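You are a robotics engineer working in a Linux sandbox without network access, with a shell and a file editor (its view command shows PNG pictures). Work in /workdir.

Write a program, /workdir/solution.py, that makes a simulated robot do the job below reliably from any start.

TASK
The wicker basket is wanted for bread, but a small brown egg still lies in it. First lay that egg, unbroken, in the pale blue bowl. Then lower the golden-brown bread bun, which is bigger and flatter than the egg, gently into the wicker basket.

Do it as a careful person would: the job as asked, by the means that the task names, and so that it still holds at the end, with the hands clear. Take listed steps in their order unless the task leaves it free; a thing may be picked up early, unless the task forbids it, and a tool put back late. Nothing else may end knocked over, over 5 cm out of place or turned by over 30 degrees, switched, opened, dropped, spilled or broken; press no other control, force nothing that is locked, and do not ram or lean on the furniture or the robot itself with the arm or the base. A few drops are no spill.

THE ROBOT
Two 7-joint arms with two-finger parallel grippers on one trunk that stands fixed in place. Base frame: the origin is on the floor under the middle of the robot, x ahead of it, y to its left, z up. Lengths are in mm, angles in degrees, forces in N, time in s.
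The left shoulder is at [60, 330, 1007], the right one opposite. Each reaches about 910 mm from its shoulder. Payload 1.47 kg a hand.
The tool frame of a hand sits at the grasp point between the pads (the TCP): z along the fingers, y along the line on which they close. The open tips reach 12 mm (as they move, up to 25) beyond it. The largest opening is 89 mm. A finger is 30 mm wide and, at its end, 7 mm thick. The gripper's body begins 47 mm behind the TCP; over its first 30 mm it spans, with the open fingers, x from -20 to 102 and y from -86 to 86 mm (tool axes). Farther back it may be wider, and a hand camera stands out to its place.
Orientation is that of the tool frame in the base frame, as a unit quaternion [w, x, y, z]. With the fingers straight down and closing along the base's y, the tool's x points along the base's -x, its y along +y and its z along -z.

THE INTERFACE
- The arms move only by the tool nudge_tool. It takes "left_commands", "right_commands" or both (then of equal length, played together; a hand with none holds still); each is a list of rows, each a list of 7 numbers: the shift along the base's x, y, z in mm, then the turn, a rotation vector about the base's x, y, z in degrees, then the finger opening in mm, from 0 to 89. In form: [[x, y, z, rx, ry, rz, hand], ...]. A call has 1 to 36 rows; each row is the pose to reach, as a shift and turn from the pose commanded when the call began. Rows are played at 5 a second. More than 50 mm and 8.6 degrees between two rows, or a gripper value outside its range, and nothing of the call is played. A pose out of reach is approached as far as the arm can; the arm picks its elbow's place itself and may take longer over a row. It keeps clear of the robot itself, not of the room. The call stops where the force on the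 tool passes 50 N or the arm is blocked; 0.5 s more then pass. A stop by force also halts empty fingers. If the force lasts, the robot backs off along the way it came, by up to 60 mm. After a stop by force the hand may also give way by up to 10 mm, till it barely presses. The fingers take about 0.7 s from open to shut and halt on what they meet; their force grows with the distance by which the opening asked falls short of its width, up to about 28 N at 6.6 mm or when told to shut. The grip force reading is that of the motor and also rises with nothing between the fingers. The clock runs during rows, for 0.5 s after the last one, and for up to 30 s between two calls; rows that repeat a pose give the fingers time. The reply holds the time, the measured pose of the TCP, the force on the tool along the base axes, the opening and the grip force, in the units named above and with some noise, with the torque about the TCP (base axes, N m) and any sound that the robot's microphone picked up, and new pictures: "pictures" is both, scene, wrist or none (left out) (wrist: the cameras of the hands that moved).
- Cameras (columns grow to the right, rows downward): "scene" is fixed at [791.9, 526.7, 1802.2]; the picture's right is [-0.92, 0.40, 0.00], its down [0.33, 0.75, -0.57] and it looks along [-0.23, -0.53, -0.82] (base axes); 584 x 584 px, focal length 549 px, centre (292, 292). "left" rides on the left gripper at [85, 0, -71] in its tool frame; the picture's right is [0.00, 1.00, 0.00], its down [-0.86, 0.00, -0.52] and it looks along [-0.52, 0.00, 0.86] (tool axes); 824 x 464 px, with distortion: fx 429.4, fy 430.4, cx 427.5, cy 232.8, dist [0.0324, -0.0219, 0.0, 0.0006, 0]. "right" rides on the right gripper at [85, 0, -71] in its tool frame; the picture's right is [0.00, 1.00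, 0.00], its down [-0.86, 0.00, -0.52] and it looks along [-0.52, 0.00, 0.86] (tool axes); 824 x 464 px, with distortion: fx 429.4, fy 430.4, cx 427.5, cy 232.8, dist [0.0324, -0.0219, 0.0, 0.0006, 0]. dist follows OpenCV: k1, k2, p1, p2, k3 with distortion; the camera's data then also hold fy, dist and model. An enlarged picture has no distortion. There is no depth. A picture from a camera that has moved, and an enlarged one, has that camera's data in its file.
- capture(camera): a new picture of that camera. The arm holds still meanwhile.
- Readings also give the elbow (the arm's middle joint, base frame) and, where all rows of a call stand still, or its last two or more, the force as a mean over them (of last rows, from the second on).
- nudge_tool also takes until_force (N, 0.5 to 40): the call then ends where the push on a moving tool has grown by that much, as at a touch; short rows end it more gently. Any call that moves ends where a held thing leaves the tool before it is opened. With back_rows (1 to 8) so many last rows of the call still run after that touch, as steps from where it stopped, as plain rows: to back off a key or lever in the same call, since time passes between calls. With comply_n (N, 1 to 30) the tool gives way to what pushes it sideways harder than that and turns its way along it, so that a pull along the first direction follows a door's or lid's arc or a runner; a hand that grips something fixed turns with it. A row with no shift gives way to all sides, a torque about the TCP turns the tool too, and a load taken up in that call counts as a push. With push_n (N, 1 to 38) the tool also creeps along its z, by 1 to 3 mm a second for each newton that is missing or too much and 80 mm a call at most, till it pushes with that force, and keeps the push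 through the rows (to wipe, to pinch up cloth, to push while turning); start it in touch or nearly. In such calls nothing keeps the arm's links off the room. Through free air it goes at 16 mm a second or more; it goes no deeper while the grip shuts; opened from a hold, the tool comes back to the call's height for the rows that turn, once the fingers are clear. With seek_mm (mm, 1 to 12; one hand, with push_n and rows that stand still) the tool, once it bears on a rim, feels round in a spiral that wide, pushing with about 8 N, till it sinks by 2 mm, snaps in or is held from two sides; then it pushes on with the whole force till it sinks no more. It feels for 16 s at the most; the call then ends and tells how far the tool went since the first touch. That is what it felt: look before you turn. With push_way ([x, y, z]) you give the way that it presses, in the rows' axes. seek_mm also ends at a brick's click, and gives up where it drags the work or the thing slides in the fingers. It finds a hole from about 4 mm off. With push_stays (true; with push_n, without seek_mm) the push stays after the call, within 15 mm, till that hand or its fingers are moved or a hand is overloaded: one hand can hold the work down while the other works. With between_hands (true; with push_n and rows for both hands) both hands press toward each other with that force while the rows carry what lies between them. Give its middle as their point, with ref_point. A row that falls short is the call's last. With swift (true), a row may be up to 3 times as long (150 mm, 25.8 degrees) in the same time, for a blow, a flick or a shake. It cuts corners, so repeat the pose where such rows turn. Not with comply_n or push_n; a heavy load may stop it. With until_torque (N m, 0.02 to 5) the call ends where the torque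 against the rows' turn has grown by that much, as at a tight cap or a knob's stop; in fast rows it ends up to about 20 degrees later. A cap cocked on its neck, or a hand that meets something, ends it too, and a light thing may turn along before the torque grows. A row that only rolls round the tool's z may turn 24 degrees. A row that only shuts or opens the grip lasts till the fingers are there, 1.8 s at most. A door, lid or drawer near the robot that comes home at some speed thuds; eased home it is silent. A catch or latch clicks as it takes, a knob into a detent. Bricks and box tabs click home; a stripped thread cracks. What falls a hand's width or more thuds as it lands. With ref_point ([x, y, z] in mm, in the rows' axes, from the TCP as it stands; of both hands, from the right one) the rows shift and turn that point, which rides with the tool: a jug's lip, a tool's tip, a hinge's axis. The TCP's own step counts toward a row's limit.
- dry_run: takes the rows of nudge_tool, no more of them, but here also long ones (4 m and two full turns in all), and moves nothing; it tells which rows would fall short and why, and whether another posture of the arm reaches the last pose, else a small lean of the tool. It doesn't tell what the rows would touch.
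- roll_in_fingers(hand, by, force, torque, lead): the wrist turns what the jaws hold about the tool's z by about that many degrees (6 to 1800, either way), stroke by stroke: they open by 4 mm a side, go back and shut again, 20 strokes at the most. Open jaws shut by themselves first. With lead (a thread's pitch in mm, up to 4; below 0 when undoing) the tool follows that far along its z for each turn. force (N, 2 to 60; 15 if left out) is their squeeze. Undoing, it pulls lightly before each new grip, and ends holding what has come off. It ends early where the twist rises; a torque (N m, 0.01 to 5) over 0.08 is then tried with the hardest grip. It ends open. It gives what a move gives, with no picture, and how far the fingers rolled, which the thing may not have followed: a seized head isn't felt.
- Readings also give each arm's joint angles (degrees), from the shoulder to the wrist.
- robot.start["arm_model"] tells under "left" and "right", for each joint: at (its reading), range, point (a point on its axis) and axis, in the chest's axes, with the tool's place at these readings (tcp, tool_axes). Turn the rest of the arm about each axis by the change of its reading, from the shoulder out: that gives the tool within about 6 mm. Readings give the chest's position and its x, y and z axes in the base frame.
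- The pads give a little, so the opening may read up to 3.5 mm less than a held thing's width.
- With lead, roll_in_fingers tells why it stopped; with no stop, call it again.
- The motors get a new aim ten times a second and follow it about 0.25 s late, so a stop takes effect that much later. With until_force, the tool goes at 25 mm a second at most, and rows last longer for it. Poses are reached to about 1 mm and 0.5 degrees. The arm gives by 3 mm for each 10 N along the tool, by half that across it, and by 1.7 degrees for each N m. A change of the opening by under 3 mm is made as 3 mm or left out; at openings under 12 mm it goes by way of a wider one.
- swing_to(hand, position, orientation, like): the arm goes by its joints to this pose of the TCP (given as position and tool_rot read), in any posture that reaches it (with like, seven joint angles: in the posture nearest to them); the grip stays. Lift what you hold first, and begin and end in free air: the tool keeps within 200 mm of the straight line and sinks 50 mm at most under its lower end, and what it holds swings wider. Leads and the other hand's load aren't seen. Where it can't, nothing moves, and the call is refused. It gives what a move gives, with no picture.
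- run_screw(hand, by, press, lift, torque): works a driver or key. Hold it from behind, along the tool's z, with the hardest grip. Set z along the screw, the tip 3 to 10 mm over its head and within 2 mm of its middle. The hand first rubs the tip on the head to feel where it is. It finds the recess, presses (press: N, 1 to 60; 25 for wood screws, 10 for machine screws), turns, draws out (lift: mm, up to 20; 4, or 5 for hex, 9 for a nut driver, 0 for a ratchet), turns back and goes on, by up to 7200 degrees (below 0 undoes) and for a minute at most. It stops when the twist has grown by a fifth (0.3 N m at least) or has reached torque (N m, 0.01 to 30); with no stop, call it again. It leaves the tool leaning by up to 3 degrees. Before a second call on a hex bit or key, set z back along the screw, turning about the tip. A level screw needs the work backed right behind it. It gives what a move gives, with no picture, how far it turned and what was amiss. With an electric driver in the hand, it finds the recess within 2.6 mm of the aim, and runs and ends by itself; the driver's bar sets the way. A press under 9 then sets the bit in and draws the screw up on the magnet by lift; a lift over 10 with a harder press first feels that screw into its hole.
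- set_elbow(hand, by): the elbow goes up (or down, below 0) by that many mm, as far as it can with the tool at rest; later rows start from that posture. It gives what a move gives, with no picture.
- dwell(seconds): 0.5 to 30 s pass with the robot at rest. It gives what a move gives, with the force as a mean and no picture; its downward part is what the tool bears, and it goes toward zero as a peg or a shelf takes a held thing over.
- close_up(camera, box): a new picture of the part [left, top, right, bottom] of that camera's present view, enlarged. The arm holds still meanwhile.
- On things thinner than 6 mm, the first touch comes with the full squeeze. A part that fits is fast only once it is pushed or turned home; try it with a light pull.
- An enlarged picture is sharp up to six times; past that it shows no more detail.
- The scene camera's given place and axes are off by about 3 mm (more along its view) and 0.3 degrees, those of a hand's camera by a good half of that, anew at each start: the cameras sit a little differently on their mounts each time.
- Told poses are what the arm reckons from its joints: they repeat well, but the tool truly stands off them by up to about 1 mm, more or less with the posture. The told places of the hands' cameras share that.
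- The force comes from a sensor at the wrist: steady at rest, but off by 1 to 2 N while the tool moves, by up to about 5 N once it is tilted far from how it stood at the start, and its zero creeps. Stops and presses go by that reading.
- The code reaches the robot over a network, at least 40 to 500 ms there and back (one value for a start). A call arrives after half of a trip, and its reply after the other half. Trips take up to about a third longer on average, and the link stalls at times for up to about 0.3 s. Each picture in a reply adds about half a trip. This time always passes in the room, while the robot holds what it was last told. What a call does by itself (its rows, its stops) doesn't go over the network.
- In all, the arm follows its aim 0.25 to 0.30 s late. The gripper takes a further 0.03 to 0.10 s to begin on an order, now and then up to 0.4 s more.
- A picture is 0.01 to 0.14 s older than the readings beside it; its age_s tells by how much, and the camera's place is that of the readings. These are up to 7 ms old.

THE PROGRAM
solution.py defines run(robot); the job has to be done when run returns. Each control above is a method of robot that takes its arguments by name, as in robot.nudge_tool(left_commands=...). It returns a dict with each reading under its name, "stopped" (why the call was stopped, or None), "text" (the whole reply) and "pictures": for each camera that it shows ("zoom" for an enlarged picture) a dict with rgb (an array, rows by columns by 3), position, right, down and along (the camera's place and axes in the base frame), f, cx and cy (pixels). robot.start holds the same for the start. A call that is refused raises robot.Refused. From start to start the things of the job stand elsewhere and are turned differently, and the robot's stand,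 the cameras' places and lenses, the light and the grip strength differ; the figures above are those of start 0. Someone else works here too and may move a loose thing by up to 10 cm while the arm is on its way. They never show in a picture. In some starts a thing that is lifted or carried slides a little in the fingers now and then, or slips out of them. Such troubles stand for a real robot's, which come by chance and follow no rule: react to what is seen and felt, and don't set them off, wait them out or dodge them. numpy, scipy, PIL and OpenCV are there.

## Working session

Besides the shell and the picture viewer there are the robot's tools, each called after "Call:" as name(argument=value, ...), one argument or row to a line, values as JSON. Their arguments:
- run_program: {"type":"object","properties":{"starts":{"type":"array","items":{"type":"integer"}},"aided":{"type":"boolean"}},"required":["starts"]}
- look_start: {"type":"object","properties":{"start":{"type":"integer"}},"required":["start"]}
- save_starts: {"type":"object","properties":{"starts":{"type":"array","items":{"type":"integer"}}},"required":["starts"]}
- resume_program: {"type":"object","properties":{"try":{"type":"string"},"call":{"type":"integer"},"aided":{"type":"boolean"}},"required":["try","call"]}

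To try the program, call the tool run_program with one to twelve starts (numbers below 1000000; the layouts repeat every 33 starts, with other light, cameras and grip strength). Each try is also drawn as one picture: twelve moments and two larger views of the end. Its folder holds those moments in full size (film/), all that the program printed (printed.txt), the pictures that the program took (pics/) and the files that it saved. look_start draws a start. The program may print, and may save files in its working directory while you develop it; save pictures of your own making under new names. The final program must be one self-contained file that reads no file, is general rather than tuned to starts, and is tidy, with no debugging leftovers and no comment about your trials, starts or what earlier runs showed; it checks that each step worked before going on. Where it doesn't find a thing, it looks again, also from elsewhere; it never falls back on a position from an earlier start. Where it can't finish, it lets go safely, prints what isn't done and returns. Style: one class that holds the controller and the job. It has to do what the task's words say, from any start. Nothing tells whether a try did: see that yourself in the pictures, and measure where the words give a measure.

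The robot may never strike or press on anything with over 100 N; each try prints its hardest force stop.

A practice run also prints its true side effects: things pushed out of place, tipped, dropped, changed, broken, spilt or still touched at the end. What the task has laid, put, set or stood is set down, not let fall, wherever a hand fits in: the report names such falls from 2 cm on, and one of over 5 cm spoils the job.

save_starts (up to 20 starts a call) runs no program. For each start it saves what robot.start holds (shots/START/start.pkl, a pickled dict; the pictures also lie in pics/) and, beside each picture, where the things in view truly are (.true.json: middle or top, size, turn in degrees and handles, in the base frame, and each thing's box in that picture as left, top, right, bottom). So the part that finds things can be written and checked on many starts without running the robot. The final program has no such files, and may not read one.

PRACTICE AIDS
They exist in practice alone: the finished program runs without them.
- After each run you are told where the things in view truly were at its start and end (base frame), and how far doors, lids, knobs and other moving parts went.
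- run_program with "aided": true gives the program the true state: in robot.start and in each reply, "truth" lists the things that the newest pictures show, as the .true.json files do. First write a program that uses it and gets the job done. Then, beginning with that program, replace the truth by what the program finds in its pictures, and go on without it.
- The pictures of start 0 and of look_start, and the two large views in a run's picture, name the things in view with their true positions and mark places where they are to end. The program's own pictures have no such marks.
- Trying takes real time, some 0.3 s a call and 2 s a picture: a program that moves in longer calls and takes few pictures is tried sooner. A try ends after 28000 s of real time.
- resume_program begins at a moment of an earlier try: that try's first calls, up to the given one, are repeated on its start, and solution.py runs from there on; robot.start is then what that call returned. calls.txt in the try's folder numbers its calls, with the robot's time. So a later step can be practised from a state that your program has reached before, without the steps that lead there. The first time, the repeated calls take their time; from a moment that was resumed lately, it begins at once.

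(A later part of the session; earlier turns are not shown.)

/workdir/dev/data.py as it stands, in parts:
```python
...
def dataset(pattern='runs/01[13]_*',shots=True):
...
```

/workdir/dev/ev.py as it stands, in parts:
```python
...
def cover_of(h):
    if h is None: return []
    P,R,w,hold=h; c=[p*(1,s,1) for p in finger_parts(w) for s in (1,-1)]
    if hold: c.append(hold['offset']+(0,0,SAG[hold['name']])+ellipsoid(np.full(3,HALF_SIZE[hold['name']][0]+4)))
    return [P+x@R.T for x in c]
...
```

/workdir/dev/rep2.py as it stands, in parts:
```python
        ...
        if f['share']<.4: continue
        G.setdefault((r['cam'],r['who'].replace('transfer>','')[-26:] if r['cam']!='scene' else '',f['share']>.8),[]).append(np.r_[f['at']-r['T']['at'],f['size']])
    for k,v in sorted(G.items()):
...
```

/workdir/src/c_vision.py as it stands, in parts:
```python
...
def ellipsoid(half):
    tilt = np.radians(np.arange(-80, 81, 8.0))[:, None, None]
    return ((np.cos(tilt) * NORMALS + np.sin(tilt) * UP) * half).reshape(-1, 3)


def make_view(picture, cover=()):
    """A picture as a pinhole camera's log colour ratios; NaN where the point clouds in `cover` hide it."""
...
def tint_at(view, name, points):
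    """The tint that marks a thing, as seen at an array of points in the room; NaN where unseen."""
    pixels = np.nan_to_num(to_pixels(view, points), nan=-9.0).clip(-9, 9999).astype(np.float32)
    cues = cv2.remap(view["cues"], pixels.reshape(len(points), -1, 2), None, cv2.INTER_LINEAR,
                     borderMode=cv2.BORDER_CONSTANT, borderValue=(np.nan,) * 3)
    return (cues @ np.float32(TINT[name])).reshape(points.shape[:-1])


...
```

```bash
cd /workdir; cat src/dev_truth.py src/dev_aided.py mk_aided.sh; echo ------; cat dev/data.py dev/ev.py dev/rep.py dev/logs.py dev/t3.py; ls runs/013_start15 runs/013_start15/pics | head -50; nproc
```

```text
import pickle, time
NAMES={'wicker basket':'basket','blue bowl':'bowl','egg':'egg','bun':'bun'}
def true_layout(T):
    out={}
    for t in T:
        n=NAMES.get(t['name'])
        if n is None: continue
        d={'at':np.array(t['centre'],float)}
        if n=='egg': d.update(turn=t['yaw']+90,half=HALF_SIZE[n][:2])
        if n=='bun': d.update(turn=0.,half=(40,40)); d['at'][2]+=1
        d['raw']=t; out[n]=d
    return out
class Spy:
    def __init__(s,r): s.r=r; s.start=r.start; s.Refused=r.Refused; s.truth=true_layout(r.start.get('truth',[])); s.pics=[]; s.job=None; s.seen=set()
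    def __getattr__(s,k):
        f=getattr(s.r,k)
        def g(**kw):
            import inspect
            who='>'.join(x.function for x in inspect.stack()[1:8][::-1] if x.function not in('run','<module>','_run_code','follow','_run_module_as_main','<lambda>'))
            try: rep=f(**kw)
            except s.Refused as e:
                print('REFUSED',who,e); raise
            if k=='capture':
                new=true_layout(rep.get('truth',[])); s.seen=set(new)
                for n,t in new.items():
                    if n in s.truth and apart(t['at'],s.truth[n]['at'])>3 and not (s.job.hold and s.job.hold['name']==n): print('   * moved',n,s.truth[n]['at'],'->',t['at'])
                s.truth.update(new); c=kw['camera']; j=s.job
                p=dict(rep['pictures'][c]); 
                s.pics.append(dict(who=who,camera=c,picture=p,truth=new,all=dict(s.truth),layout=dict(j.layout),hand=None if c=='scene' else (*j.pose(c),j.finger_reading(c)[0],j.hold),t=j.state['clock']))
                if j.hold and j.hold['name'] in new and c!='scene':
                    P,R=j.pose(c); print('   in hand',np.round(R.T@(new[j.hold['name']]['at']-P),1),'planned',j.hold['offset'].round(1))
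            else:
                h=kw.get('hand') or ('left' if 'left_commands' in kw else 'right')
                extra=[l for l in rep['text'].split('\n') if not l.startswith(('left_','right_','chest','clock','left joints allow','right joints allow'))]
                print(f"{rep['clock']:.1f} {who} {h[0]} {rep[h+'_position']} F{rep[h+'_wrist_force']} w{rep[h+'_grip_width']} f{rep[h+'_finger_force']}", np.round(rep[h+'_joint angles']).astype(int).tolist() if k=='swing_to' else '', ' | '.join(extra)[:260])
            return rep
        return g
def dump(spy):
    for p in spy.pics: p['picture']['rgb']=cv2.imencode('.png',p['picture']['rgb'])[1]
    pickle.dump(spy.pics,open('log.pkl','wb'))

def run(robot):
    global find_things, bun_in_fingers
    spy=Spy(robot)
    find_things=lambda picture,names,layout,hand: {n:spy.truth[n] for n in names if n in spy.seen}
    bun_in_fingers=lambda picture,P,R,hold: 'bun' in spy.seen and np.linalg.norm(R.T@(spy.truth['bun']['at']-P)-hold['offset'])<25
    spy.job=EggAndBun(spy)
    try: spy.job.run()
    finally: dump(spy)
cd /workdir; cat src/{a_head.py,b_geom.py,d_job.py,dev_truth.py,dev_aided.py} > solution.py; python -c "import ast;ast.parse(open('solution.py').read())"
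------
import sys,glob,pickle; sys.path.insert(0,'/workdir/dev')
import numpy as np,cv2
from logs import loadlog
from tab import load
from sheet import sheet
exec(''.join(open('/workdir/src/'+f).read() for f in ['a_head.py','b_geom.py','dev_truth.py']))
def dataset(pattern='runs/01[13]_*',shots=True):
    D=[]
    if shots:
        for i in sorted(int(x.split('/')[-1]) for x in glob.glob('/workdir/shots/*')):
            s,t=load(i); T=true_layout([{**v,'name':k} for k,v in t.items()])
            D.append(dict(id=f's{i}',who='start',camera='scene',picture=s['pictures']['scene'],all=T,layout={},hand=None))
    for pat in pattern.split():
      for d in sorted(glob.glob('/workdir/'+pat)):
        for k,p in enumerate(loadlog(d)): D.append({**p,'id':d.split('/')[-1].replace('_start','.')+f'.{k}'})
    return D
from data import *
import time,warnings
exec(open('/workdir/src/c_vision.py').read())
def cover_of(h):
    if h is None: return []
    P,R,w,hold=h; c=[p*(1,s,1) for p in finger_parts(w) for s in (1,-1)]
    if hold: c.append(hold['offset']+(0,0,SAG[hold['name']])+ellipsoid(np.full(3,HALF_SIZE[hold['name']][0]+4)))
    return [P+x@R.T for x in c]
if __name__=='__main__':
    D=dataset(); rows=[]; t0=time.time()
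    for e in D:
        if 'holding' in e['who']: continue
        v=make_view(e['picture'],cover_of(e['hand'])); T=e['all']; ves={k:T[k] for k in SECTION}
        for n in THINGS:
            if e['hand'] and e['hand'][3] and e['hand'][3]['name']==n: continue
            pts=outline(v,n,T[n]); vis=(np.isfinite(tint_at(v,n,pts))&~(behind_basket(v,pts,ves)&(n!='basket'))).mean()
            fs=[fit_thing(v,n,p,ves) for p in likely_places(v,n)]
            rows.append(dict(id=e['id'],who=e['who'],cam=e['camera'],n=n,vis=vis,T=T[n],ves=ves,fs=[f for f in fs if f]))
    print(time.time()-t0,len(rows)); pickle.dump(rows,open('/tmp/rows.pkl','wb'))
from data import *
rows=pickle.load(open('/tmp/rows.pkl','rb')); np.set_printoptions(precision=2,suppress=True,linewidth=170)
for n in THINGS:
  for cam in ('scene','hand'):
    R=[r for r in rows if r['n']==n and (r['cam']=='scene')==(cam=='scene')]
    good=[];bad=[];miss=[]
    for r in R:
        g=[f for f in r['fs'] if apart(f['at'],r['T']['at'])<24]
        bad+=[(round(f['share'],2),round(f['match'],2),round(f['size'],1),round(apart(f['at'],r['T']['at'])),r['id']) for f in r['fs'] if apart(f['at'],r['T']['at'])>=24]
        if g and r['vis']>.3:
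            f=max(g,key=lambda f:f['share']); dt=abs((f['turn']-r['T']['turn']+90)%180-90) if n=='egg' else 0
            good.append([apart(f['at'],r['T']['at']),f['share'],f['match'],f["error"],f["size"],dt,*f.get('half',(0,0))])
        elif r['vis']>.3: miss.append((r['id'],round(r['vis'],2)))
    print(n,cam,len(good),'err share match spread size dturn a b')
    for q in (0,5,50,95,100): print('   ',q,np.percentile(good,q,0))
    print('  miss',[(a,float(b)) for a,b in miss]); print('  false',len(bad),[tuple(float(x) for x in b[:4])+b[4:] for b in sorted(bad,reverse=True)[:6]])
import pickle,cv2,numpy as np,sys,glob
sys.path.insert(0,'/workdir/dev')
from sheet import sheet
def loadlog(d):
    L=pickle.load(open(d+'/log.pkl','rb'))
    for p in L: p['picture']['rgb']=cv2.imdecode(p['picture']['rgb'],-1)
    return L
if __name__=='__main__':
    L=loadlog(sys.argv[1]); ims=[]
    for k,p in enumerate(L):
        i=p['picture']['rgb'].copy(); 
        if i.shape[0]>464: i=cv2.resize(i,(464,464))
        cv2.putText(i,f"{k} {p['t']:.0f} {p['who'][-40:]}",(5,30),0,0.9,(255,255,0),2); ims.append(i)
    a,b=(int(v) for v in sys.argv[2:4]) if len(sys.argv)>2 else (0,99)
    ims=ims[a:b]; c=4 if len(ims)>9 else 3 if len(ims)>4 else 2
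    sheet(ims,c,min(1,1600/c/824))
import sys,time; sys.path.insert(0,'/workdir/dev')
from tab import *
exec(''.join(open('/workdir/src/'+f).read() for f in ['a_head.py','b_geom.py','d_job.py','dev_truth.py']))
class R: Refused=Exception
for i in range(33):
    s,t=load(i); r=R(); r.start=s; j=EggAndBun(r); j.layout=true_layout([{**v,'name':k} for k,v in t.items()])
    t0=time.time(); out=[]
    for n,v in (('egg','bowl'),('bun','basket')):
        h,sh=j.choose_hand(n,v)
        if h is None: out.append('NONE'); continue
        if sh is not None: j.layout=with_basket_moved(j.layout,sh)
        tk=plan_pose(j.shoulder[h],j.layout,n,j.layout[n]['at']); lv=j.plan_set_down(h,j.layout,n,v,j.grip_of(n,tk))
        tl=lambda p: round(np.degrees(np.arccos(np.clip(-p['rotation'][2,2],-1,1))))
        out.append(f"{n} {h:5s} {'' if sh is None else sh[:2].round()} room {tk['room']:.0f},{lv['room']:.0f} lean {tl(tk)},{tl(lv)}")
        j.layout[n]={**j.layout[n],'at':at_height(j.layout[v]['at'],resting_height(n,v))}
    print(i,out,round(time.time()-t0,1))
runs/013_start15:
calls.txt
film
film.png
log.pkl
pics
printed.txt
solution.py

runs/013_start15/pics:
000_left.json
000_left.png
000_right.json
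000_right.png
000_scene.json
000_scene.png
001_scene.json
001_scene.png
006_right.json
006_right.png
009_right.json
009_right.png
011_right.json
011_right.png
014_right.json
014_right.png
026_right.json
026_right.png
028_right.json
028_right.png
037_right.json
037_right.png
040_right.json
040_right.png
042_right.json
042_right.png
045_right.json
045_right.png
048_right.json
048_right.png
053_right.json
053_right.png
055_right.json
055_right.png
058_right.json
058_right.png
061_right.json
061_right.png
062_right.json
062_right.png
2
```

```bash
cd /workdir; cat runs/013_start15/calls.txt | cut -c1-200 | head -90; cat shots/15/pics/*scene.true.json 2>/dev/null | head -60; ls shots/15
```

```text
1 0.2 s capture
2 4.5 s swing_to
3 8.2 s swing_to
4 9.8 s nudge_tool
5 10.1 s capture
6 13.5 s nudge_tool
7 13.8 s capture
8 16.9 s nudge_tool
9 17.2 s capture
10 22.0 s nudge_tool
11 22.3 s capture
12 26.1 s nudge_tool
13 27.8 s nudge_tool
14 29.4 s nudge_tool
15 30.8 s nudge_tool
16 32.5 s nudge_tool
17 34.9 s nudge_tool
18 38.1 s nudge_tool
19 42.9 s nudge_tool
20 43.1 s capture
21 47.5 s nudge_tool
22 47.8 s capture
23 50.6 s nudge_tool
24 55.6 s nudge_tool
25 57.3 s nudge_tool
26 60.8 s nudge_tool
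27 63.6 s nudge_tool
28 63.9 s capture
29 67.7 s nudge_tool
30 67.9 s capture
31 71.3 s nudge_tool
32 71.6 s capture
33 74.2 s nudge_tool
34 74.5 s capture
35 79.6 s nudge_tool
36 79.9 s capture
37 83.6 s nudge_tool
38 85.2 s nudge_tool
39 87.0 s nudge_tool
40 87.3 s capture
41 89.7 s nudge_tool
42 90.0 s capture
43 93.6 s nudge_tool
44 93.9 s capture
45 98.8 s nudge_tool
46 99.1 s capture
47 99.6 s capture
48 106.7 s nudge_tool
49 112.6 s nudge_tool
50 112.9 s capture
51 114.6 s nudge_tool
52 118.2 s nudge_tool
53 120.5 s nudge_tool
54 120.8 s capture
55 123.3 s swing_to
56 123.6 s capture
{"time_s": 0.0, "things": [{"name": "egg", "centre": [740.0, -136.0, 935.0], "size": [43.0, 43.0, 57.0], "yaw": -83.0, "tilt": 98, "foot_top_z": [904.0, 967.0], "box": [396, 345, 433, 373]}, {"name": "blue bowl", "centre": [608.0, -395.0, 935.0], "size": [124.0, 118.0, 49.0], "yaw": -154.0, "tilt": 0, "foot_top_z": [910.0, 959.0], "box": [232, 439, 324, 530]}, {"name": "bun", "centre": [766.0, 110.0, 928.0], "corners": [[758.0, 70.0, 927.0], [804.0, 104.0, 929.0], [773.0, 152.0, 928.0], [726.0, 117.0, 927.0]], "top_z": 948.0, "box": [436, 229, 483, 269]}, {"name": "wicker basket", "centre": [750.0, -164.0, 960.0], "size": [244.0, 244.0, 101.0], "yaw": 180.0, "tilt": 0, "foot_top_z": [910.0, 1011.0], "box": [336, 282, 515, 446]}]}pics
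start.pkl
```

```bash
cd /workdir; python dev/logs.py runs/013_start15; cat dev/tab.py dev/sheet.py; python dev/t3.py 2>&1 | tail -34
```

```text
import pickle, json, numpy as np, cv2,sys
def load(i):
    s=pickle.load(open(f'/workdir/shots/{i}/start.pkl','rb'))
    t={}
    for c in ['left','right','scene']:
        for th in json.load(open(f'/workdir/shots/{i}/pics/000_{c}.true.json'))['things']:
            t.setdefault(th['name'],{}).update({k:v for k,v in th.items() if k!='box'})
            t[th['name']]['box_'+c]=th.get('box')
    return s,t
if __name__=='__main__':
    for i in range(40):
        s,t=load(i)
        print(i,'L',s['left_position'],'R',s['right_position'],'cam',s['pictures']['scene']['position'],s['pictures']['scene']['f'], s['chest position'])
        for n,th in t.items():
            print('    ',n,{k:v for k,v in th.items() if k not in('name',) and not k.startswith('box')})
import sys,pickle,cv2,numpy as np
from PIL import Image
def sheet(ims,cols,scale=1,out='/workdir/dev/a.png'):
    ims=[cv2.resize(i,None,fx=scale,fy=scale,interpolation=cv2.INTER_AREA) for i in ims]
    h=max(i.shape[0] for i in ims); w=max(i.shape[1] for i in ims)
    rows=(len(ims)+cols-1)//cols; S=np.zeros((rows*h,cols*w,3),'u1')
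    for k,i in enumerate(ims): S[k//cols*h:k//cols*h+i.shape[0],k%cols*w:k%cols*w+i.shape[1]]=i
    Image.fromarray(S).save(out)
if __name__=='__main__':
    L=pickle.load(open(sys.argv[1]+'/log.pkl','rb')); ims=[]
    for t,r in L:
        for c,p in r['pictures'].items():
            if len(sys.argv)>4 and c not in sys.argv[4]: continue
            i=p['rgb'].copy(); cv2.putText(i,f"{t} {r.get(c+'_grip_width','')}",(5,30),0,1,(255,255,0),2); ims.append(i)
    sheet(ims,int(sys.argv[2]),float(sys.argv[3]))
0 ['egg right  room 12,16 lean 12,0', 'bun left   room 13,16 lean 9,9'] 0.9
1 ['egg right  room 12,16 lean 12,0', 'bun left   room 13,16 lean 0,9'] 1.1
2 ['egg right  room 12,16 lean 15,0', 'bun left   room 13,12 lean 15,21'] 0.9
3 ['egg right  room 11,16 lean 12,0', 'bun right  room 13,16 lean 18,9'] 1.2
4 ['egg right  room 11,15 lean 18,0', 'bun left   room 13,16 lean 0,9'] 1.1
5 ['egg right  room 13,16 lean 12,0', 'bun left   room 13,16 lean 6,9'] 0.9
6 ['egg right  room 11,15 lean 18,0', 'bun left   room 13,12 lean 18,21'] 0.8
7 ['egg right [-80. -83.] room 11,16 lean 18,3', 'bun right  room 13,14 lean 9,15'] 1.2
8 ['egg right  room 14,16 lean 9,0', 'bun left   room 13,16 lean 0,9'] 1.1
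9 ['egg right  room 14,16 lean 12,0', 'bun left   room 13,16 lean 0,9'] 1.1
10 ['egg right  room 14,16 lean 12,6', 'bun left   room 13,14 lean 36,18'] 0.8
11 ['egg right  room 14,16 lean 12,0', 'bun left   room 13,16 lean 0,9'] 1.1
12 ['egg right  room 12,13 lean 15,30', 'bun left   room 13,11 lean 3,21'] 0.8
13 ['egg right  room 12,16 lean 15,0', 'bun right  room 13,17 lean 36,9'] 1.0
14 ['egg right  room 12,16 lean 12,0', 'bun right  room 13,15 lean 57,18'] 0.9
15 ['egg right  room 12,16 lean 12,0', 'bun right  room 13,17 lean 33,9'] 1.0
16 ['egg right  room 13,16 lean 12,6', 'bun left   room 13,15 lean 0,12'] 1.0
17 ['egg right [-78. -18.] room 11,16 lean 18,3', 'bun right  room 13,15 lean 24,15'] 1.3
18 ['egg left   room 10,15 lean 15,21', 'bun left   room 13,16 lean 0,9'] 1.2
19 ['egg right [-45.  -0.] room 11,17 lean 18,9', 'bun left  [-56.  32.] room 13,14 lean 12,15'] 1.1
20 ['egg right  room 8,16 lean 21,6', 'bun left  [-74.  60.] room 13,15 lean 45,15'] 0.8
21 ['egg right  room 12,16 lean 12,0', 'bun right  room 13,16 lean 0,9'] 1.1
22 ['egg right  room 13,16 lean 12,0', 'bun left   room 13,15 lean 18,12'] 0.8
23 ['egg right  room 14,16 lean 12,0', 'bun right  room 13,16 lean 6,9'] 1.1
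24 ['egg right  room 13,15 lean 12,9', 'bun left   room 13,16 lean 0,9'] 1.0
25 ['egg right [-38. -13.] room 11,15 lean 18,0', 'bun left   room 13,15 lean 0,12'] 0.9
26 ['egg right  room 13,16 lean 12,0', 'bun left   room 13,16 lean 6,9'] 1.0
27 ['egg right  room 12,16 lean 15,15', 'bun left   room 13,12 lean 24,21'] 0.9
28 ['egg right [-96. -28.] room 11,16 lean 18,18', 'bun left   room 13,14 lean 27,18'] 0.8
29 ['egg right  room 12,16 lean 15,0', 'bun left   room 13,13 lean 0,18'] 1.0
30 ['egg right  room 11,15 lean 18,0', 'bun left   room 13,14 lean 27,18'] 0.8
31 ['egg right  room 13,16 lean 6,0', 'bun left   room 13,16 lean 0,9'] 1.0
32 ['egg right  room 12,16 lean 12,0', 'bun right  room 13,15 lean 54,15'] 0.9
```

View /workdir/dev/a.png

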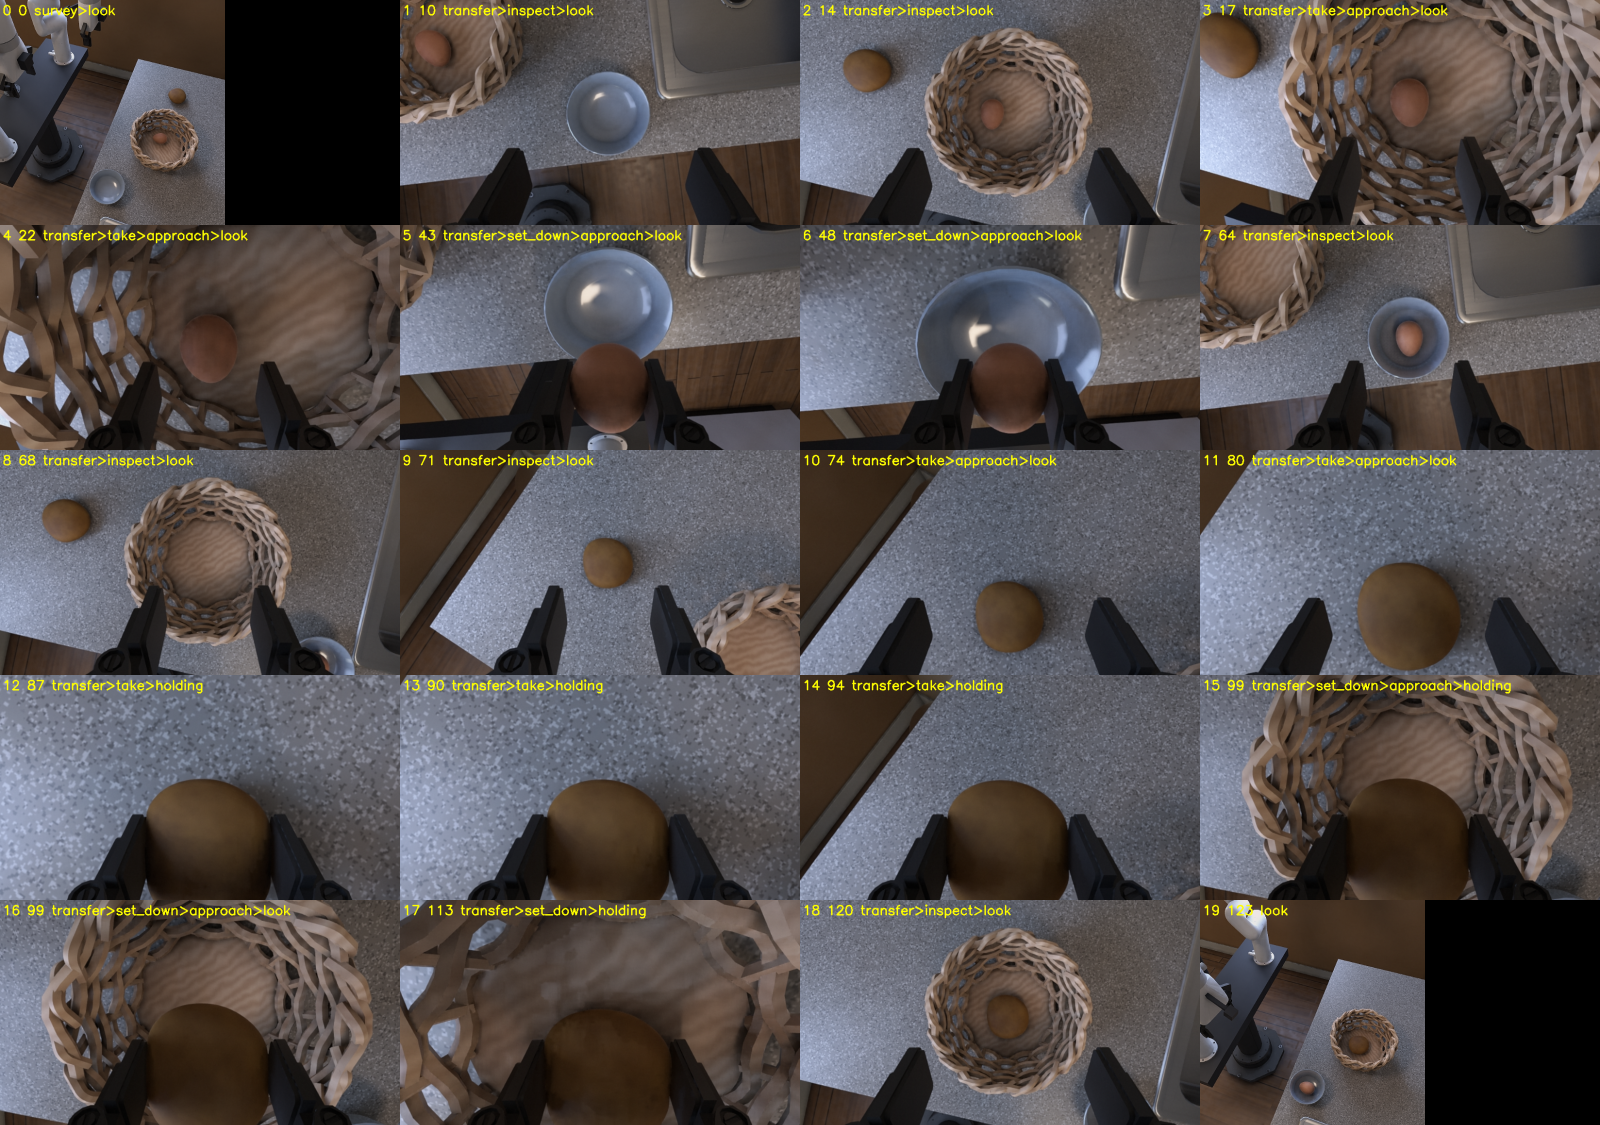

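```bash
cd /workdir; for d in runs/013_start15 runs/013_start20; do grep -v "in hand" $d/printed.txt | grep -E "take|set_down" | sed -E 's/transfer>//' | cut -c1-230; echo; done; cd dev; python ev.py; python rep.py | cut -c1-330
```

```text
16.9 take>approach>hover>travel>move r [742.6, -162.5, 1069.7] F[0.3, 0.1, 0.3] w58.0 f0.0  
22.0 take>approach>move r [741.0, -147.1, 992.5] F[0.2, 0.3, -0.1] w58.0 f0.0  
26.1 take>move r [740.1, -138.6, 947.8] F[0.1, 0.0, 0.2] w58.0 f0.1  
27.8 take>set_fingers r [740.1, -138.6, 947.9] F[0.1, 0.0, 0.2] w48.8 f0.0  
29.4 take>set_fingers r [740.1, -138.5, 947.9] F[0.1, 0.2, 0.2] w42.8 f0.1  
30.8 take>set_fingers r [740.1, -138.5, 948.0] F[0.0, 0.2, 0.3] w42.4 f4.8  
32.5 take>set_fingers r [740.1, -138.5, 948.0] F[0.1, -0.1, 0.4] w42.4 f18.9  
34.9 take>move r [740.7, -140.9, 963.0] F[0.3, 0.0, -0.4] w42.4 f19.5  
38.1 take>rise>move r [743.1, -162.8, 1070.1] F[0.4, 0.0, -0.5] w41.6 f18.3  
42.9 set_down>approach>hover>travel>move r [608.8, -394.7, 1069.8] F[0.1, 0.5, -0.5] w41.6 f19.0  
47.5 set_down>approach>move r [608.5, -394.9, 999.9] F[0.2, -0.1, -0.1] w41.6 f19.1  
50.6 set_down>lower_to_rest>move r [608.4, -394.7, 970.1] F[0.3, -0.2, -0.2] w41.2 f18.0  
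55.6 set_down>lower_to_rest>move r [608.8, -394.8, 955.5] F[0.3, 0.0, 0.6] w41.2 f18.1  stopped in row 21 (right hand): the force on the tool changed by as much as was asked; the commanded pose now lies on the row's line, as far a
57.3 set_down>let_go>set_fingers r [608.8, -394.7, 955.5] F[0.1, 0.1, 0.4] w51.6 f0.1  
60.8 set_down>let_go>rise>move r [608.2, -394.3, 1070.4] F[0.2, 0.1, 0.1] w51.6 f0.1  
74.2 take>approach>hover>travel>move r [765.8, 110.0, 1069.8] F[0.4, -1.3, 0.3] w88.8 f0.2  
79.6 take>approach>move r [766.1, 110.5, 983.9] F[0.3, -1.1, 0.2] w88.8 f0.0  
83.6 take>move r [765.8, 110.1, 938.7] F[0.4, -0.8, 0.2] w88.8 f0.0  
85.2 take>set_fingers r [765.9, 110.1, 938.8] F[0.6, -0.7, 0.4] w79.6 f0.1  
87.0 take>set_fingers r [765.8, 110.1, 938.8] F[0.6, -1.0, 0.6] w68.0 f0.8  
89.7 take>move r [766.3, 110.0, 954.2] F[0.5, -0.6, -0.4] w68.0 f0.1  
93.6 take>rise>move r [765.6, 110.5, 1070.0] F[0.6, -1.4, 0.1] w68.0 f0.0  
98.8 set_down>approach>hover>travel>move r [752.9, -163.1, 1070.7] F[0.5, -0.6, -0.1] w68.0 f0.5  
106.7 set_down>lower_to_rest>move r [753.5, -163.6, 962.9] F[0.2, -0.5, -0.3] w68.0 f1.0  
112.6 set_down>lower_to_rest>move r [752.7, -163.6, 943.8] F[-0.2, -0.4, 0.9] w68.0 f1.4  
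114.6 set_down>let_go>set_fingers r [752.7, -163.6, 943.9] F[0.2, -0.4, 0.3] w88.0 f0.1  
118.2 set_down>let_go>rise>move r [753.2, -163.4, 1070.5] F[0.1, -0.8, -0.1] w88.0 f0.0  

17.9 take>approach>hover>travel>move r [789.9, -79.9, 1070.5] F[-0.2, 0.1, 0.1] w58.0 f0.1  
23.1 take>approach>move r [789.6, -63.5, 993.9] F[0.0, 0.0, 0.1] w58.0 f0.0  
27.4 take>move r [789.4, -54.6, 948.8] F[0.0, -0.1, 0.2] w58.0 f0.0  
29.1 take>set_fingers r [789.4, -54.6, 948.9] F[0.0, -0.1, 0.0] w48.8 f0.1  
30.9 take>set_fingers r [789.4, -54.5, 949.0] F[0.1, 0.3, 0.5] w43.2 f0.3  
32.4 take>set_fingers r [789.4, -54.5, 949.1] F[0.0, 0.0, 0.4] w42.4 f19.4  
35.0 take>move r [789.2, -57.5, 963.7] F[0.0, 0.0, -0.4] w42.4 f19.7  
38.3 take>rise>move r [790.1, -80.3, 1070.2] F[-0.1, 0.0, -0.5] w42.4 f19.4  
43.1 set_down>approach>hover>travel>move r [681.7, -329.6, 1070.3] F[-0.1, 0.0, -0.5] w42.0 f19.2  
47.9 set_down>approach>move r [682.2, -329.3, 1000.3] F[0.0, 0.0, -0.5] w42.0 f19.1  
51.2 set_down>lower_to_rest>move r [681.8, -329.0, 971.5] F[-0.1, -0.2, -0.5] w42.0 f19.2  
56.5 set_down>lower_to_rest>move r [682.2, -329.2, 958.3] F[0.0, -0.2, 0.3] w42.0 f19.1  stopped in row 20 (right hand): the force on the tool changed by as much as was asked; the commanded pose now lies on the row's line, as far 
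58.1 set_down>lower_to_rest>move r [682.0, -329.7, 958.3] F[-0.4, -0.1, 0.8] w42.0 f19.2  stopped in row 4 (right hand): the force on the tool changed by as much as was asked; the commanded pose now lies on the row's line, as far 
59.8 set_down>let_go>set_fingers r [682.1, -329.7, 958.3] F[0.0, -0.2, 0.0] w52.4 f0.2  
63.2 set_down>let_go>rise>move r [681.7, -330.0, 1070.5] F[-0.1, -0.3, -0.3] w52.4 f0.0  
110.4 take>approach>hover>travel>move l [906.8, 169.8, 1070.2] F[-0.1, 0.2, 0.2] w88.4 f0.1  
116.0 take>approach>move l [907.3, 170.4, 983.8] F[0.0, 0.2, 0.1] w88.8 f0.1  
120.2 take>move l [907.4, 170.7, 938.9] F[0.0, 0.3, 0.2] w88.4 f0.0  
122.0 take>set_fingers l [907.4, 170.7, 939.2] F[-0.1, -0.1, 0.2] w79.6 f0.3  
123.7 take>set_fingers l [907.4, 170.7, 939.4] F[-0.2, 0.2, 0.6] w68.0 f1.1  
126.6 take>move l [907.3, 170.5, 954.3] F[-0.1, 0.1, -0.3] w68.0 f0.9  
130.7 take>rise>move l [907.4, 170.4, 1069.7] F[0.0, 0.2, -0.3] w68.0 f1.0  
136.1 set_down>approach>hover>travel>move l [730.9, -25.4, 1070.2] F[0.2, 0.3, -0.6] w68.0 f0.7  
144.3 set_down>lower_to_rest>move l [730.9, -25.4, 962.4] F[0.0, 0.2, -0.6] w68.0 f0.6  
150.2 set_down>lower_to_rest>move l [730.5, -24.9, 943.9] F[-0.4, 0.2, 0.5] w68.0 f0.7  
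152.6 set_down>let_go>set_fingers l [730.4, -25.0, 943.1] F[0.0, 0.1, -0.1] w88.0 f0.1  
156.3 set_down>let_go>rise>move l [730.6, -25.1, 1070.2] F[-0.1, 0.0, -0.1] w88.0 f0.2  

54.25125789642334 1150
basket scene 69 err share match spread size dturn a b
    0 [ 1.04  0.67  0.67  5.39 -0.61  0.    0.    0.  ]
    5 [ 1.33  0.76  0.76  5.76 -0.07  0.    0.    0.  ]
    50 [6.03 0.92 0.92 6.32 2.66 0.   0.   0.  ]
    95 [15.63  0.99  0.99  6.99  3.95  0.    0.    0.  ]
    100 [18.98  1.    1.    7.21  4.51  0.    0.    0.  ]
  miss []
  false 52 [(0.42, 0.42, 0.1, 58.0, 's17'), (0.38, 0.38, -0.8, 38.0, 's39'), (0.36, 0.36, 0.3, 97.0, 's27'), (0.36, 0.36, 0.1, 59.0, '013.17.0'), (0.36, 0.36, -0.4, 64.0, 's13'), (0.36, 0.36, -0.6, 70.0, 's28')]
basket hand 124 err share match spread size dturn a b
    0 [ 1.12  0.19  0.59  4.26 -0.35  0.    0.    0.  ]
    5 [ 1.67  0.22  0.77  4.27 -0.14  0.    0.    0.  ]
    50 [5.94 0.47 0.93 4.7  1.02 0.   0.   0.  ]
    95 [ 9.89  0.94  1.   11.45  2.03  0.    0.    0.  ]
    100 [12.05  0.97  1.   14.65  2.56  0.    0.    0.  ]
  miss [('011.7.24', 0.44)]
  false 180 [(0.4, 0.58, 0.4, 57.0, '011.0.26'), (0.39, 0.61, -0.1, 61.0, '013.10.18'), (0.38, 0.55, 0.1, 60.0, '011.7.34'), (0.38, 0.5, 0.3, 60.0, '011.7.33'), (0.36, 0.9, 0.2, 25.0, '011.7.24'), (0.36, 0.41, -0.3, 38.0, '013.20.21')]
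bowl scene 68 err share match spread size dturn a b
    0 [ 0.39  0.65  0.65  4.52 -1.74  0.    0.    0.  ]
    5 [ 1.13  0.78  0.83  4.8  -0.95  0.    0.    0.  ]
    50 [ 6.08  0.93  0.96  6.3  -0.25  0.    0.    0.  ]
    95 [15.93  1.    1.    7.21  0.36  0.    0.    0.  ]
    100 [16.92  1.    1.    7.26  0.78  0.    0.    0.  ]
  miss [('013.15.19', 1.0)]
  false 91 [(0.39, 0.39, 0.4, 121.0, '013.15.19'), (0.38, 0.38, 0.5, 261.0, 's12'), (0.38, 0.38, -0.3, 188.0, '013.12.19'), (0.35, 0.35, 0.1, 46.0, 's9'), (0.35, 0.35, -0.1, 202.0, '011.0.0'), (0.33, 0.33, 0.8, 604.0, 's31')]
bowl hand 116 err share match spread size dturn a b
    0 [ 0.23  0.15  0.52  2.8  -0.97  0.    0.    0.  ]
    5 [ 0.98  0.29  0.71  2.89 -0.52  0.    0.    0.  ]
    50 [ 2.59  0.69  0.98  3.61 -0.01  0.    0.    0.  ]
    95 [5.92 1.   1.   6.53 0.79 0.   0.   0.  ]
    100 [14.39  1.    1.    7.67  1.01  0.    0.    0.  ]
  miss [('011.7.6', 0.32), ('013.20.10', 0.33)]
  false 218 [(0.42, 0.42, 0.8, 214.0, '013.28.14'), (0.36, 0.39, -0.7, 695.0, '013.28.15'), (0.35, 0.41, -0.2, 483.0, '011.0.10'), (0.33, 0.65, 0.0, 48.0, '011.7.3'), (0.33, 0.44, 0.0, 595.0, '011.0.3'), (0.33, 0.33, -0.4, 751.0, '013.3.10')]
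bun scene 69 err share match spread size dturn a b
    0 [ 0.9   0.5   0.57  4.9  -3.84  0.   37.56 32.26]
    5 [ 1.49  0.68  0.7   5.37 -2.75  0.   39.2  36.28]
    50 [ 6.36  1.    1.    5.92 -0.68  0.   41.05 37.96]
    95 [16.72  1.    1.    7.08  0.37  0.   42.36 39.22]
    100 [18.85  1.    1.    7.88  0.6   0.   44.27 39.7 ]
  miss []
  false 46 [(0.46, 0.55, 1.1, 400.0, '013.32.0'), (0.46, 0.46, -0.5, 155.0, 's7'), (0.38, 0.84, -0.8, 144.0, 's4'), (0.38, 0.47, 2.0, 567.0, '013.32.19'), (0.38, 0.46, 1.8, 401.0, 's32'), (0.38, 0.38, -0.1, 375.0, '013.3.19')]
bun hand 117 err share match spread size dturn a b
    0 [ 0.62  0.15  0.37  2.42 -1.68  0.   39.26 36.54]
    5 [ 0.76  0.29  0.82  2.46 -1.09  0.   40.26 37.34]
    50 [ 2.1   0.94  1.    3.87 -0.35  0.   41.47 38.3 ]
    95 [ 4.19  1.    1.    7.78  0.21  0.   42.93 39.47]
    100 [ 4.87  1.    1.    9.88  1.07  0.   43.36 40.04]
  miss []
  false 178 [(0.47, 0.47, 4.4, 455.0, '013.3.5'), (0.46, 0.46, -1.7, 153.0, '013.18.9'), (0.44, 0.44, -1.7, 496.0, '013.20.5'), (0.43, 0.43, -3.7, 476.0, '013.3.6'), (0.42, 0.42, -0.6, 189.0, '013.17.12'), (0.4, 0.4, -0.3, 114.0, '013.3.3')]
egg scene 69 err share match spread size dturn a b
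    0 [ 0.74  0.42  0.83  5.19 -2.57  0.03 26.75 17.41]
    5 [ 1.45  0.62  0.92  5.36 -1.19  0.4  27.19 20.24]
    50 [ 5.98  1.    1.    5.97  0.08  5.43 28.1  21.98]
    95 [13.48  1.    1.    6.99  1.58 18.46 29.32 24.27]
    100 [17.95  1.    1.    7.27  1.94 39.46 30.42 24.81]
  miss []
  false 23 [(0.47, 0.47, -0.7, 227.0, 's36'), (0.42, 0.42, 0.3, 319.0, 's15'), (0.39, 0.39, 4.0, 231.0, 's31'), (0.39, 0.39, 2.2, 319.0, '013.15.0'), (0.38, 0.38, 1.3, 239.0, 's13'), (0.36, 0.36, -0.1, 494.0, '013.15.19')]
egg hand 119 err share match spread size dturn a b
    0 [ 0.6   0.17  0.5   2.39 -1.27  0.01 25.28 18.58]
    5 [ 1.15  0.46  0.96  2.4  -0.72  0.98 26.58 20.63]
    50 [ 3.31  1.    1.    3.81  0.01  5.06 28.26 21.72]
    95 [ 6.11  1.    1.    5.13  0.46 12.65 29.29 22.81]
    100 [ 8.62  1.    1.    9.88  0.78 31.91 31.14 24.66]
  miss []
  false 79 [(0.54, 0.54, 3.0, 678.0, '013.12.10'), (0.43, 0.44, 0.6, 704.0, '013.19.12'), (0.42, 0.51, 1.5, 703.0, '013.19.16'), (0.42, 0.42, 1.1, 205.0, '011.7.17'), (0.38, 0.51, -0.7, 729.0, '011.0.18'), (0.36, 0.36, 1.9, 685.0, '011.7.24')]
```

```bash
cd /workdir/dev; cat > hb.py <<'E'
from ev import *
np.set_printoptions(precision=2,suppress=True,linewidth=170)
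D=dataset(shots=False)
last=None
for e in D:
    h=e['hand']
    if h is None: continue
    P,R,w,hold=h
    held=hold is not None and hold['name']=='bun'
    if not held and not ('take' in e['who'] and w>80): continue
    off=hold['offset'] if held else np.array([0,0,3.])
    v=make_view(e['picture'],cover_of((P,R,68,None)))
    pts=P+(off+ellipsoid(np.array([25.,25,10])))@R.T
    t=tint_at(v,'bun',pts)
    print(e['id'],'HELD' if held else 'empty',e['who'][-22:],round(P[2]),np.nanpercentile(t,[10,25,50,90]),np.isfinite(t).mean().round(2))
E
python hb.py | awk 'NR<=60 || /approach>holding/' | cut -c1-120
```

```text
011.0.10 empty fer>take>approach>look 1069 [-0.1  -0.1  -0.09 -0.06] 1.0
011.0.11 empty fer>take>approach>look 983 [-0.1  -0.09 -0.07  0.24] 1.0
011.0.12 HELD transfer>take>holding 938 [0.04 0.14 0.25 0.4 ] 1.0
011.0.13 HELD transfer>take>holding 952 [0.04 0.12 0.21 0.39] 1.0
011.0.14 HELD transfer>take>holding 1070 [-0.1  -0.1  -0.09 -0.07] 1.0
011.0.18 empty fer>take>approach>look 1071 [-0.1  -0.1  -0.09  0.22] 1.0
011.0.19 empty fer>take>approach>look 983 [-0.1  -0.09  0.09  0.27] 1.0
011.0.20 HELD transfer>take>holding 938 [0.09 0.19 0.26 0.43] 1.0
011.0.21 HELD transfer>take>holding 953 [0.1  0.17 0.24 0.36] 1.0
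011.0.22 HELD transfer>take>holding 1070 [0.11 0.2  0.25 0.36] 1.0
011.0.23 HELD _down>approach>holding 1070 [0.03 0.11 0.22 0.34] 1.0
011.0.24 HELD set_down>approach>look 1070 [0.03 0.11 0.22 0.33] 1.0
011.0.25 HELD nsfer>set_down>holding 941 [0.06 0.19 0.35 0.45] 1.0
011.7.25 empty fer>take>approach>look 1070 [-0.08 -0.08 -0.07 -0.04] 1.0
011.7.26 empty fer>take>approach>look 983 [-0.08 -0.07 -0.01  0.34] 1.0
011.7.27 HELD transfer>take>holding 937 [0.19 0.22 0.25 0.29] 1.0
011.7.28 HELD transfer>take>holding 952 [0.18 0.22 0.26 0.3 ] 1.0
011.7.29 HELD transfer>take>holding 1070 [0.18 0.21 0.26 0.31] 1.0
011.7.30 HELD _down>approach>holding 1070 [0.23 0.27 0.33 0.42] 1.0
011.7.31 HELD set_down>approach>look 1070 [0.22 0.27 0.33 0.41] 1.0
011.7.32 HELD nsfer>set_down>holding 940 [0.22 0.28 0.34 0.43] 1.0
013.10.10 empty fer>take>approach>look 1070 [-0.07 -0.06  0.22  0.39] 1.0
013.10.11 empty fer>take>approach>look 984 [0.13 0.24 0.32 0.4 ] 1.0
013.10.12 HELD transfer>take>holding 939 [0.24 0.31 0.36 0.43] 1.0
013.10.13 HELD transfer>take>holding 954 [0.24 0.3  0.36 0.43] 1.0
013.10.14 HELD transfer>take>holding 1071 [0.23 0.29 0.35 0.42] 1.0
013.10.15 HELD _down>approach>holding 1071 [0.25 0.33 0.37 0.43] 1.0
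013.10.16 HELD set_down>approach>look 1071 [0.25 0.33 0.37 0.43] 1.0
013.10.17 HELD nsfer>set_down>holding 944 [0.32 0.35 0.39 0.45] 1.0
013.12.10 empty fer>take>approach>look 1068 [-0.11 -0.1  -0.1  -0.08] 1.0
013.12.11 empty fer>take>approach>look 978 [-0.11 -0.1  -0.09  0.23] 1.0
013.12.12 HELD transfer>take>holding 933 [0.06 0.16 0.25 0.37] 1.0
013.12.13 HELD transfer>take>holding 948 [0.06 0.14 0.23 0.32] 1.0
013.12.14 HELD transfer>take>holding 1068 [0.08 0.14 0.22 0.31] 1.0
013.12.15 HELD _down>approach>holding 1068 [0.08 0.13 0.2  0.25] 1.0
013.12.16 HELD set_down>approach>look 1068 [0.08 0.13 0.2  0.26] 1.0
013.12.17 HELD nsfer>set_down>holding 940 [0.17 0.27 0.31 0.38] 1.0
013.14.10 empty fer>take>approach>look 1070 [-0.07 -0.06 -0.04  0.39] 1.0
013.14.11 empty fer>take>approach>look 986 [0.26 0.31 0.34 0.43] 1.0
013.14.12 HELD transfer>take>holding 941 [0.34 0.38 0.41 0.45] 1.0
013.14.13 HELD transfer>take>holding 956 [0.36 0.39 0.41 0.46] 1.0
013.14.14 HELD transfer>take>holding 1070 [0.33 0.38 0.41 0.45] 1.0
013.14.15 HELD _down>approach>holding 1070 [0.35 0.38 0.41 0.49] 1.0
013.14.16 HELD set_down>approach>look 1070 [0.36 0.38 0.41 0.49] 1.0
013.14.17 HELD nsfer>set_down>holding 946 [0.28 0.34 0.38 0.46] 1.0
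013.15.10 empty fer>take>approach>look 1070 [-0.1  -0.1   0.14  0.36] 1.0
013.15.11 empty fer>take>approach>look 984 [0.14 0.22 0.27 0.4 ] 1.0
013.15.12 HELD transfer>take>holding 939 [0.17 0.22 0.26 0.32] 1.0
013.15.13 HELD transfer>take>holding 954 [0.23 0.27 0.31 0.38] 1.0
013.15.14 HELD transfer>take>holding 1070 [0.25 0.28 0.33 0.4 ] 1.0
013.15.15 HELD _down>approach>holding 1071 [0.28 0.32 0.39 0.45] 1.0
013.15.16 HELD set_down>approach>look 1071 [0.27 0.31 0.39 0.44] 1.0
013.15.17 HELD nsfer>set_down>holding 944 [0.29 0.35 0.39 0.45] 1.0
013.17.13 empty fer>take>approach>look 1070 [-0.07 -0.06 -0.04  0.29] 1.0
013.17.14 empty fer>take>approach>look 983 [-0.03  0.08  0.24  0.35] 1.0
013.17.15 HELD transfer>take>holding 938 [0.21 0.22 0.23 0.29] 1.0
013.17.16 HELD transfer>take>holding 953 [0.22 0.23 0.25 0.32] 1.0
013.17.17 HELD transfer>take>holding 1070 [0.22 0.24 0.26 0.35] 1.0
013.17.18 HELD _down>approach>holding 1070 [0.32 0.36 0.44 0.56] 1.0
013.17.19 HELD set_down>approach>look 1070 [0.32 0.35 0.43 0.56] 1.0
013.18.15 HELD _down>approach>holding 1070 [0.08 0.14 0.21 0.37] 1.0
013.19.21 HELD _down>approach>holding 1070 [0.09 0.16 0.26 0.34] 1.0
013.20.18 HELD _down>approach>holding 1070 [0.27 0.3  0.33 0.42] 1.0
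013.27.15 HELD _down>approach>holding 1070 [0.13 0.2  0.26 0.32] 1.0
013.28.21 HELD _down>approach>holding 1069 [0.14 0.19 0.23 0.31] 1.0
013.3.15 HELD _down>approach>holding 1070 [0.25 0.28 0.3  0.36] 1.0
013.32.15 HELD _down>approach>holding 1070 [0.41 0.45 0.47 0.51] 1.0
```

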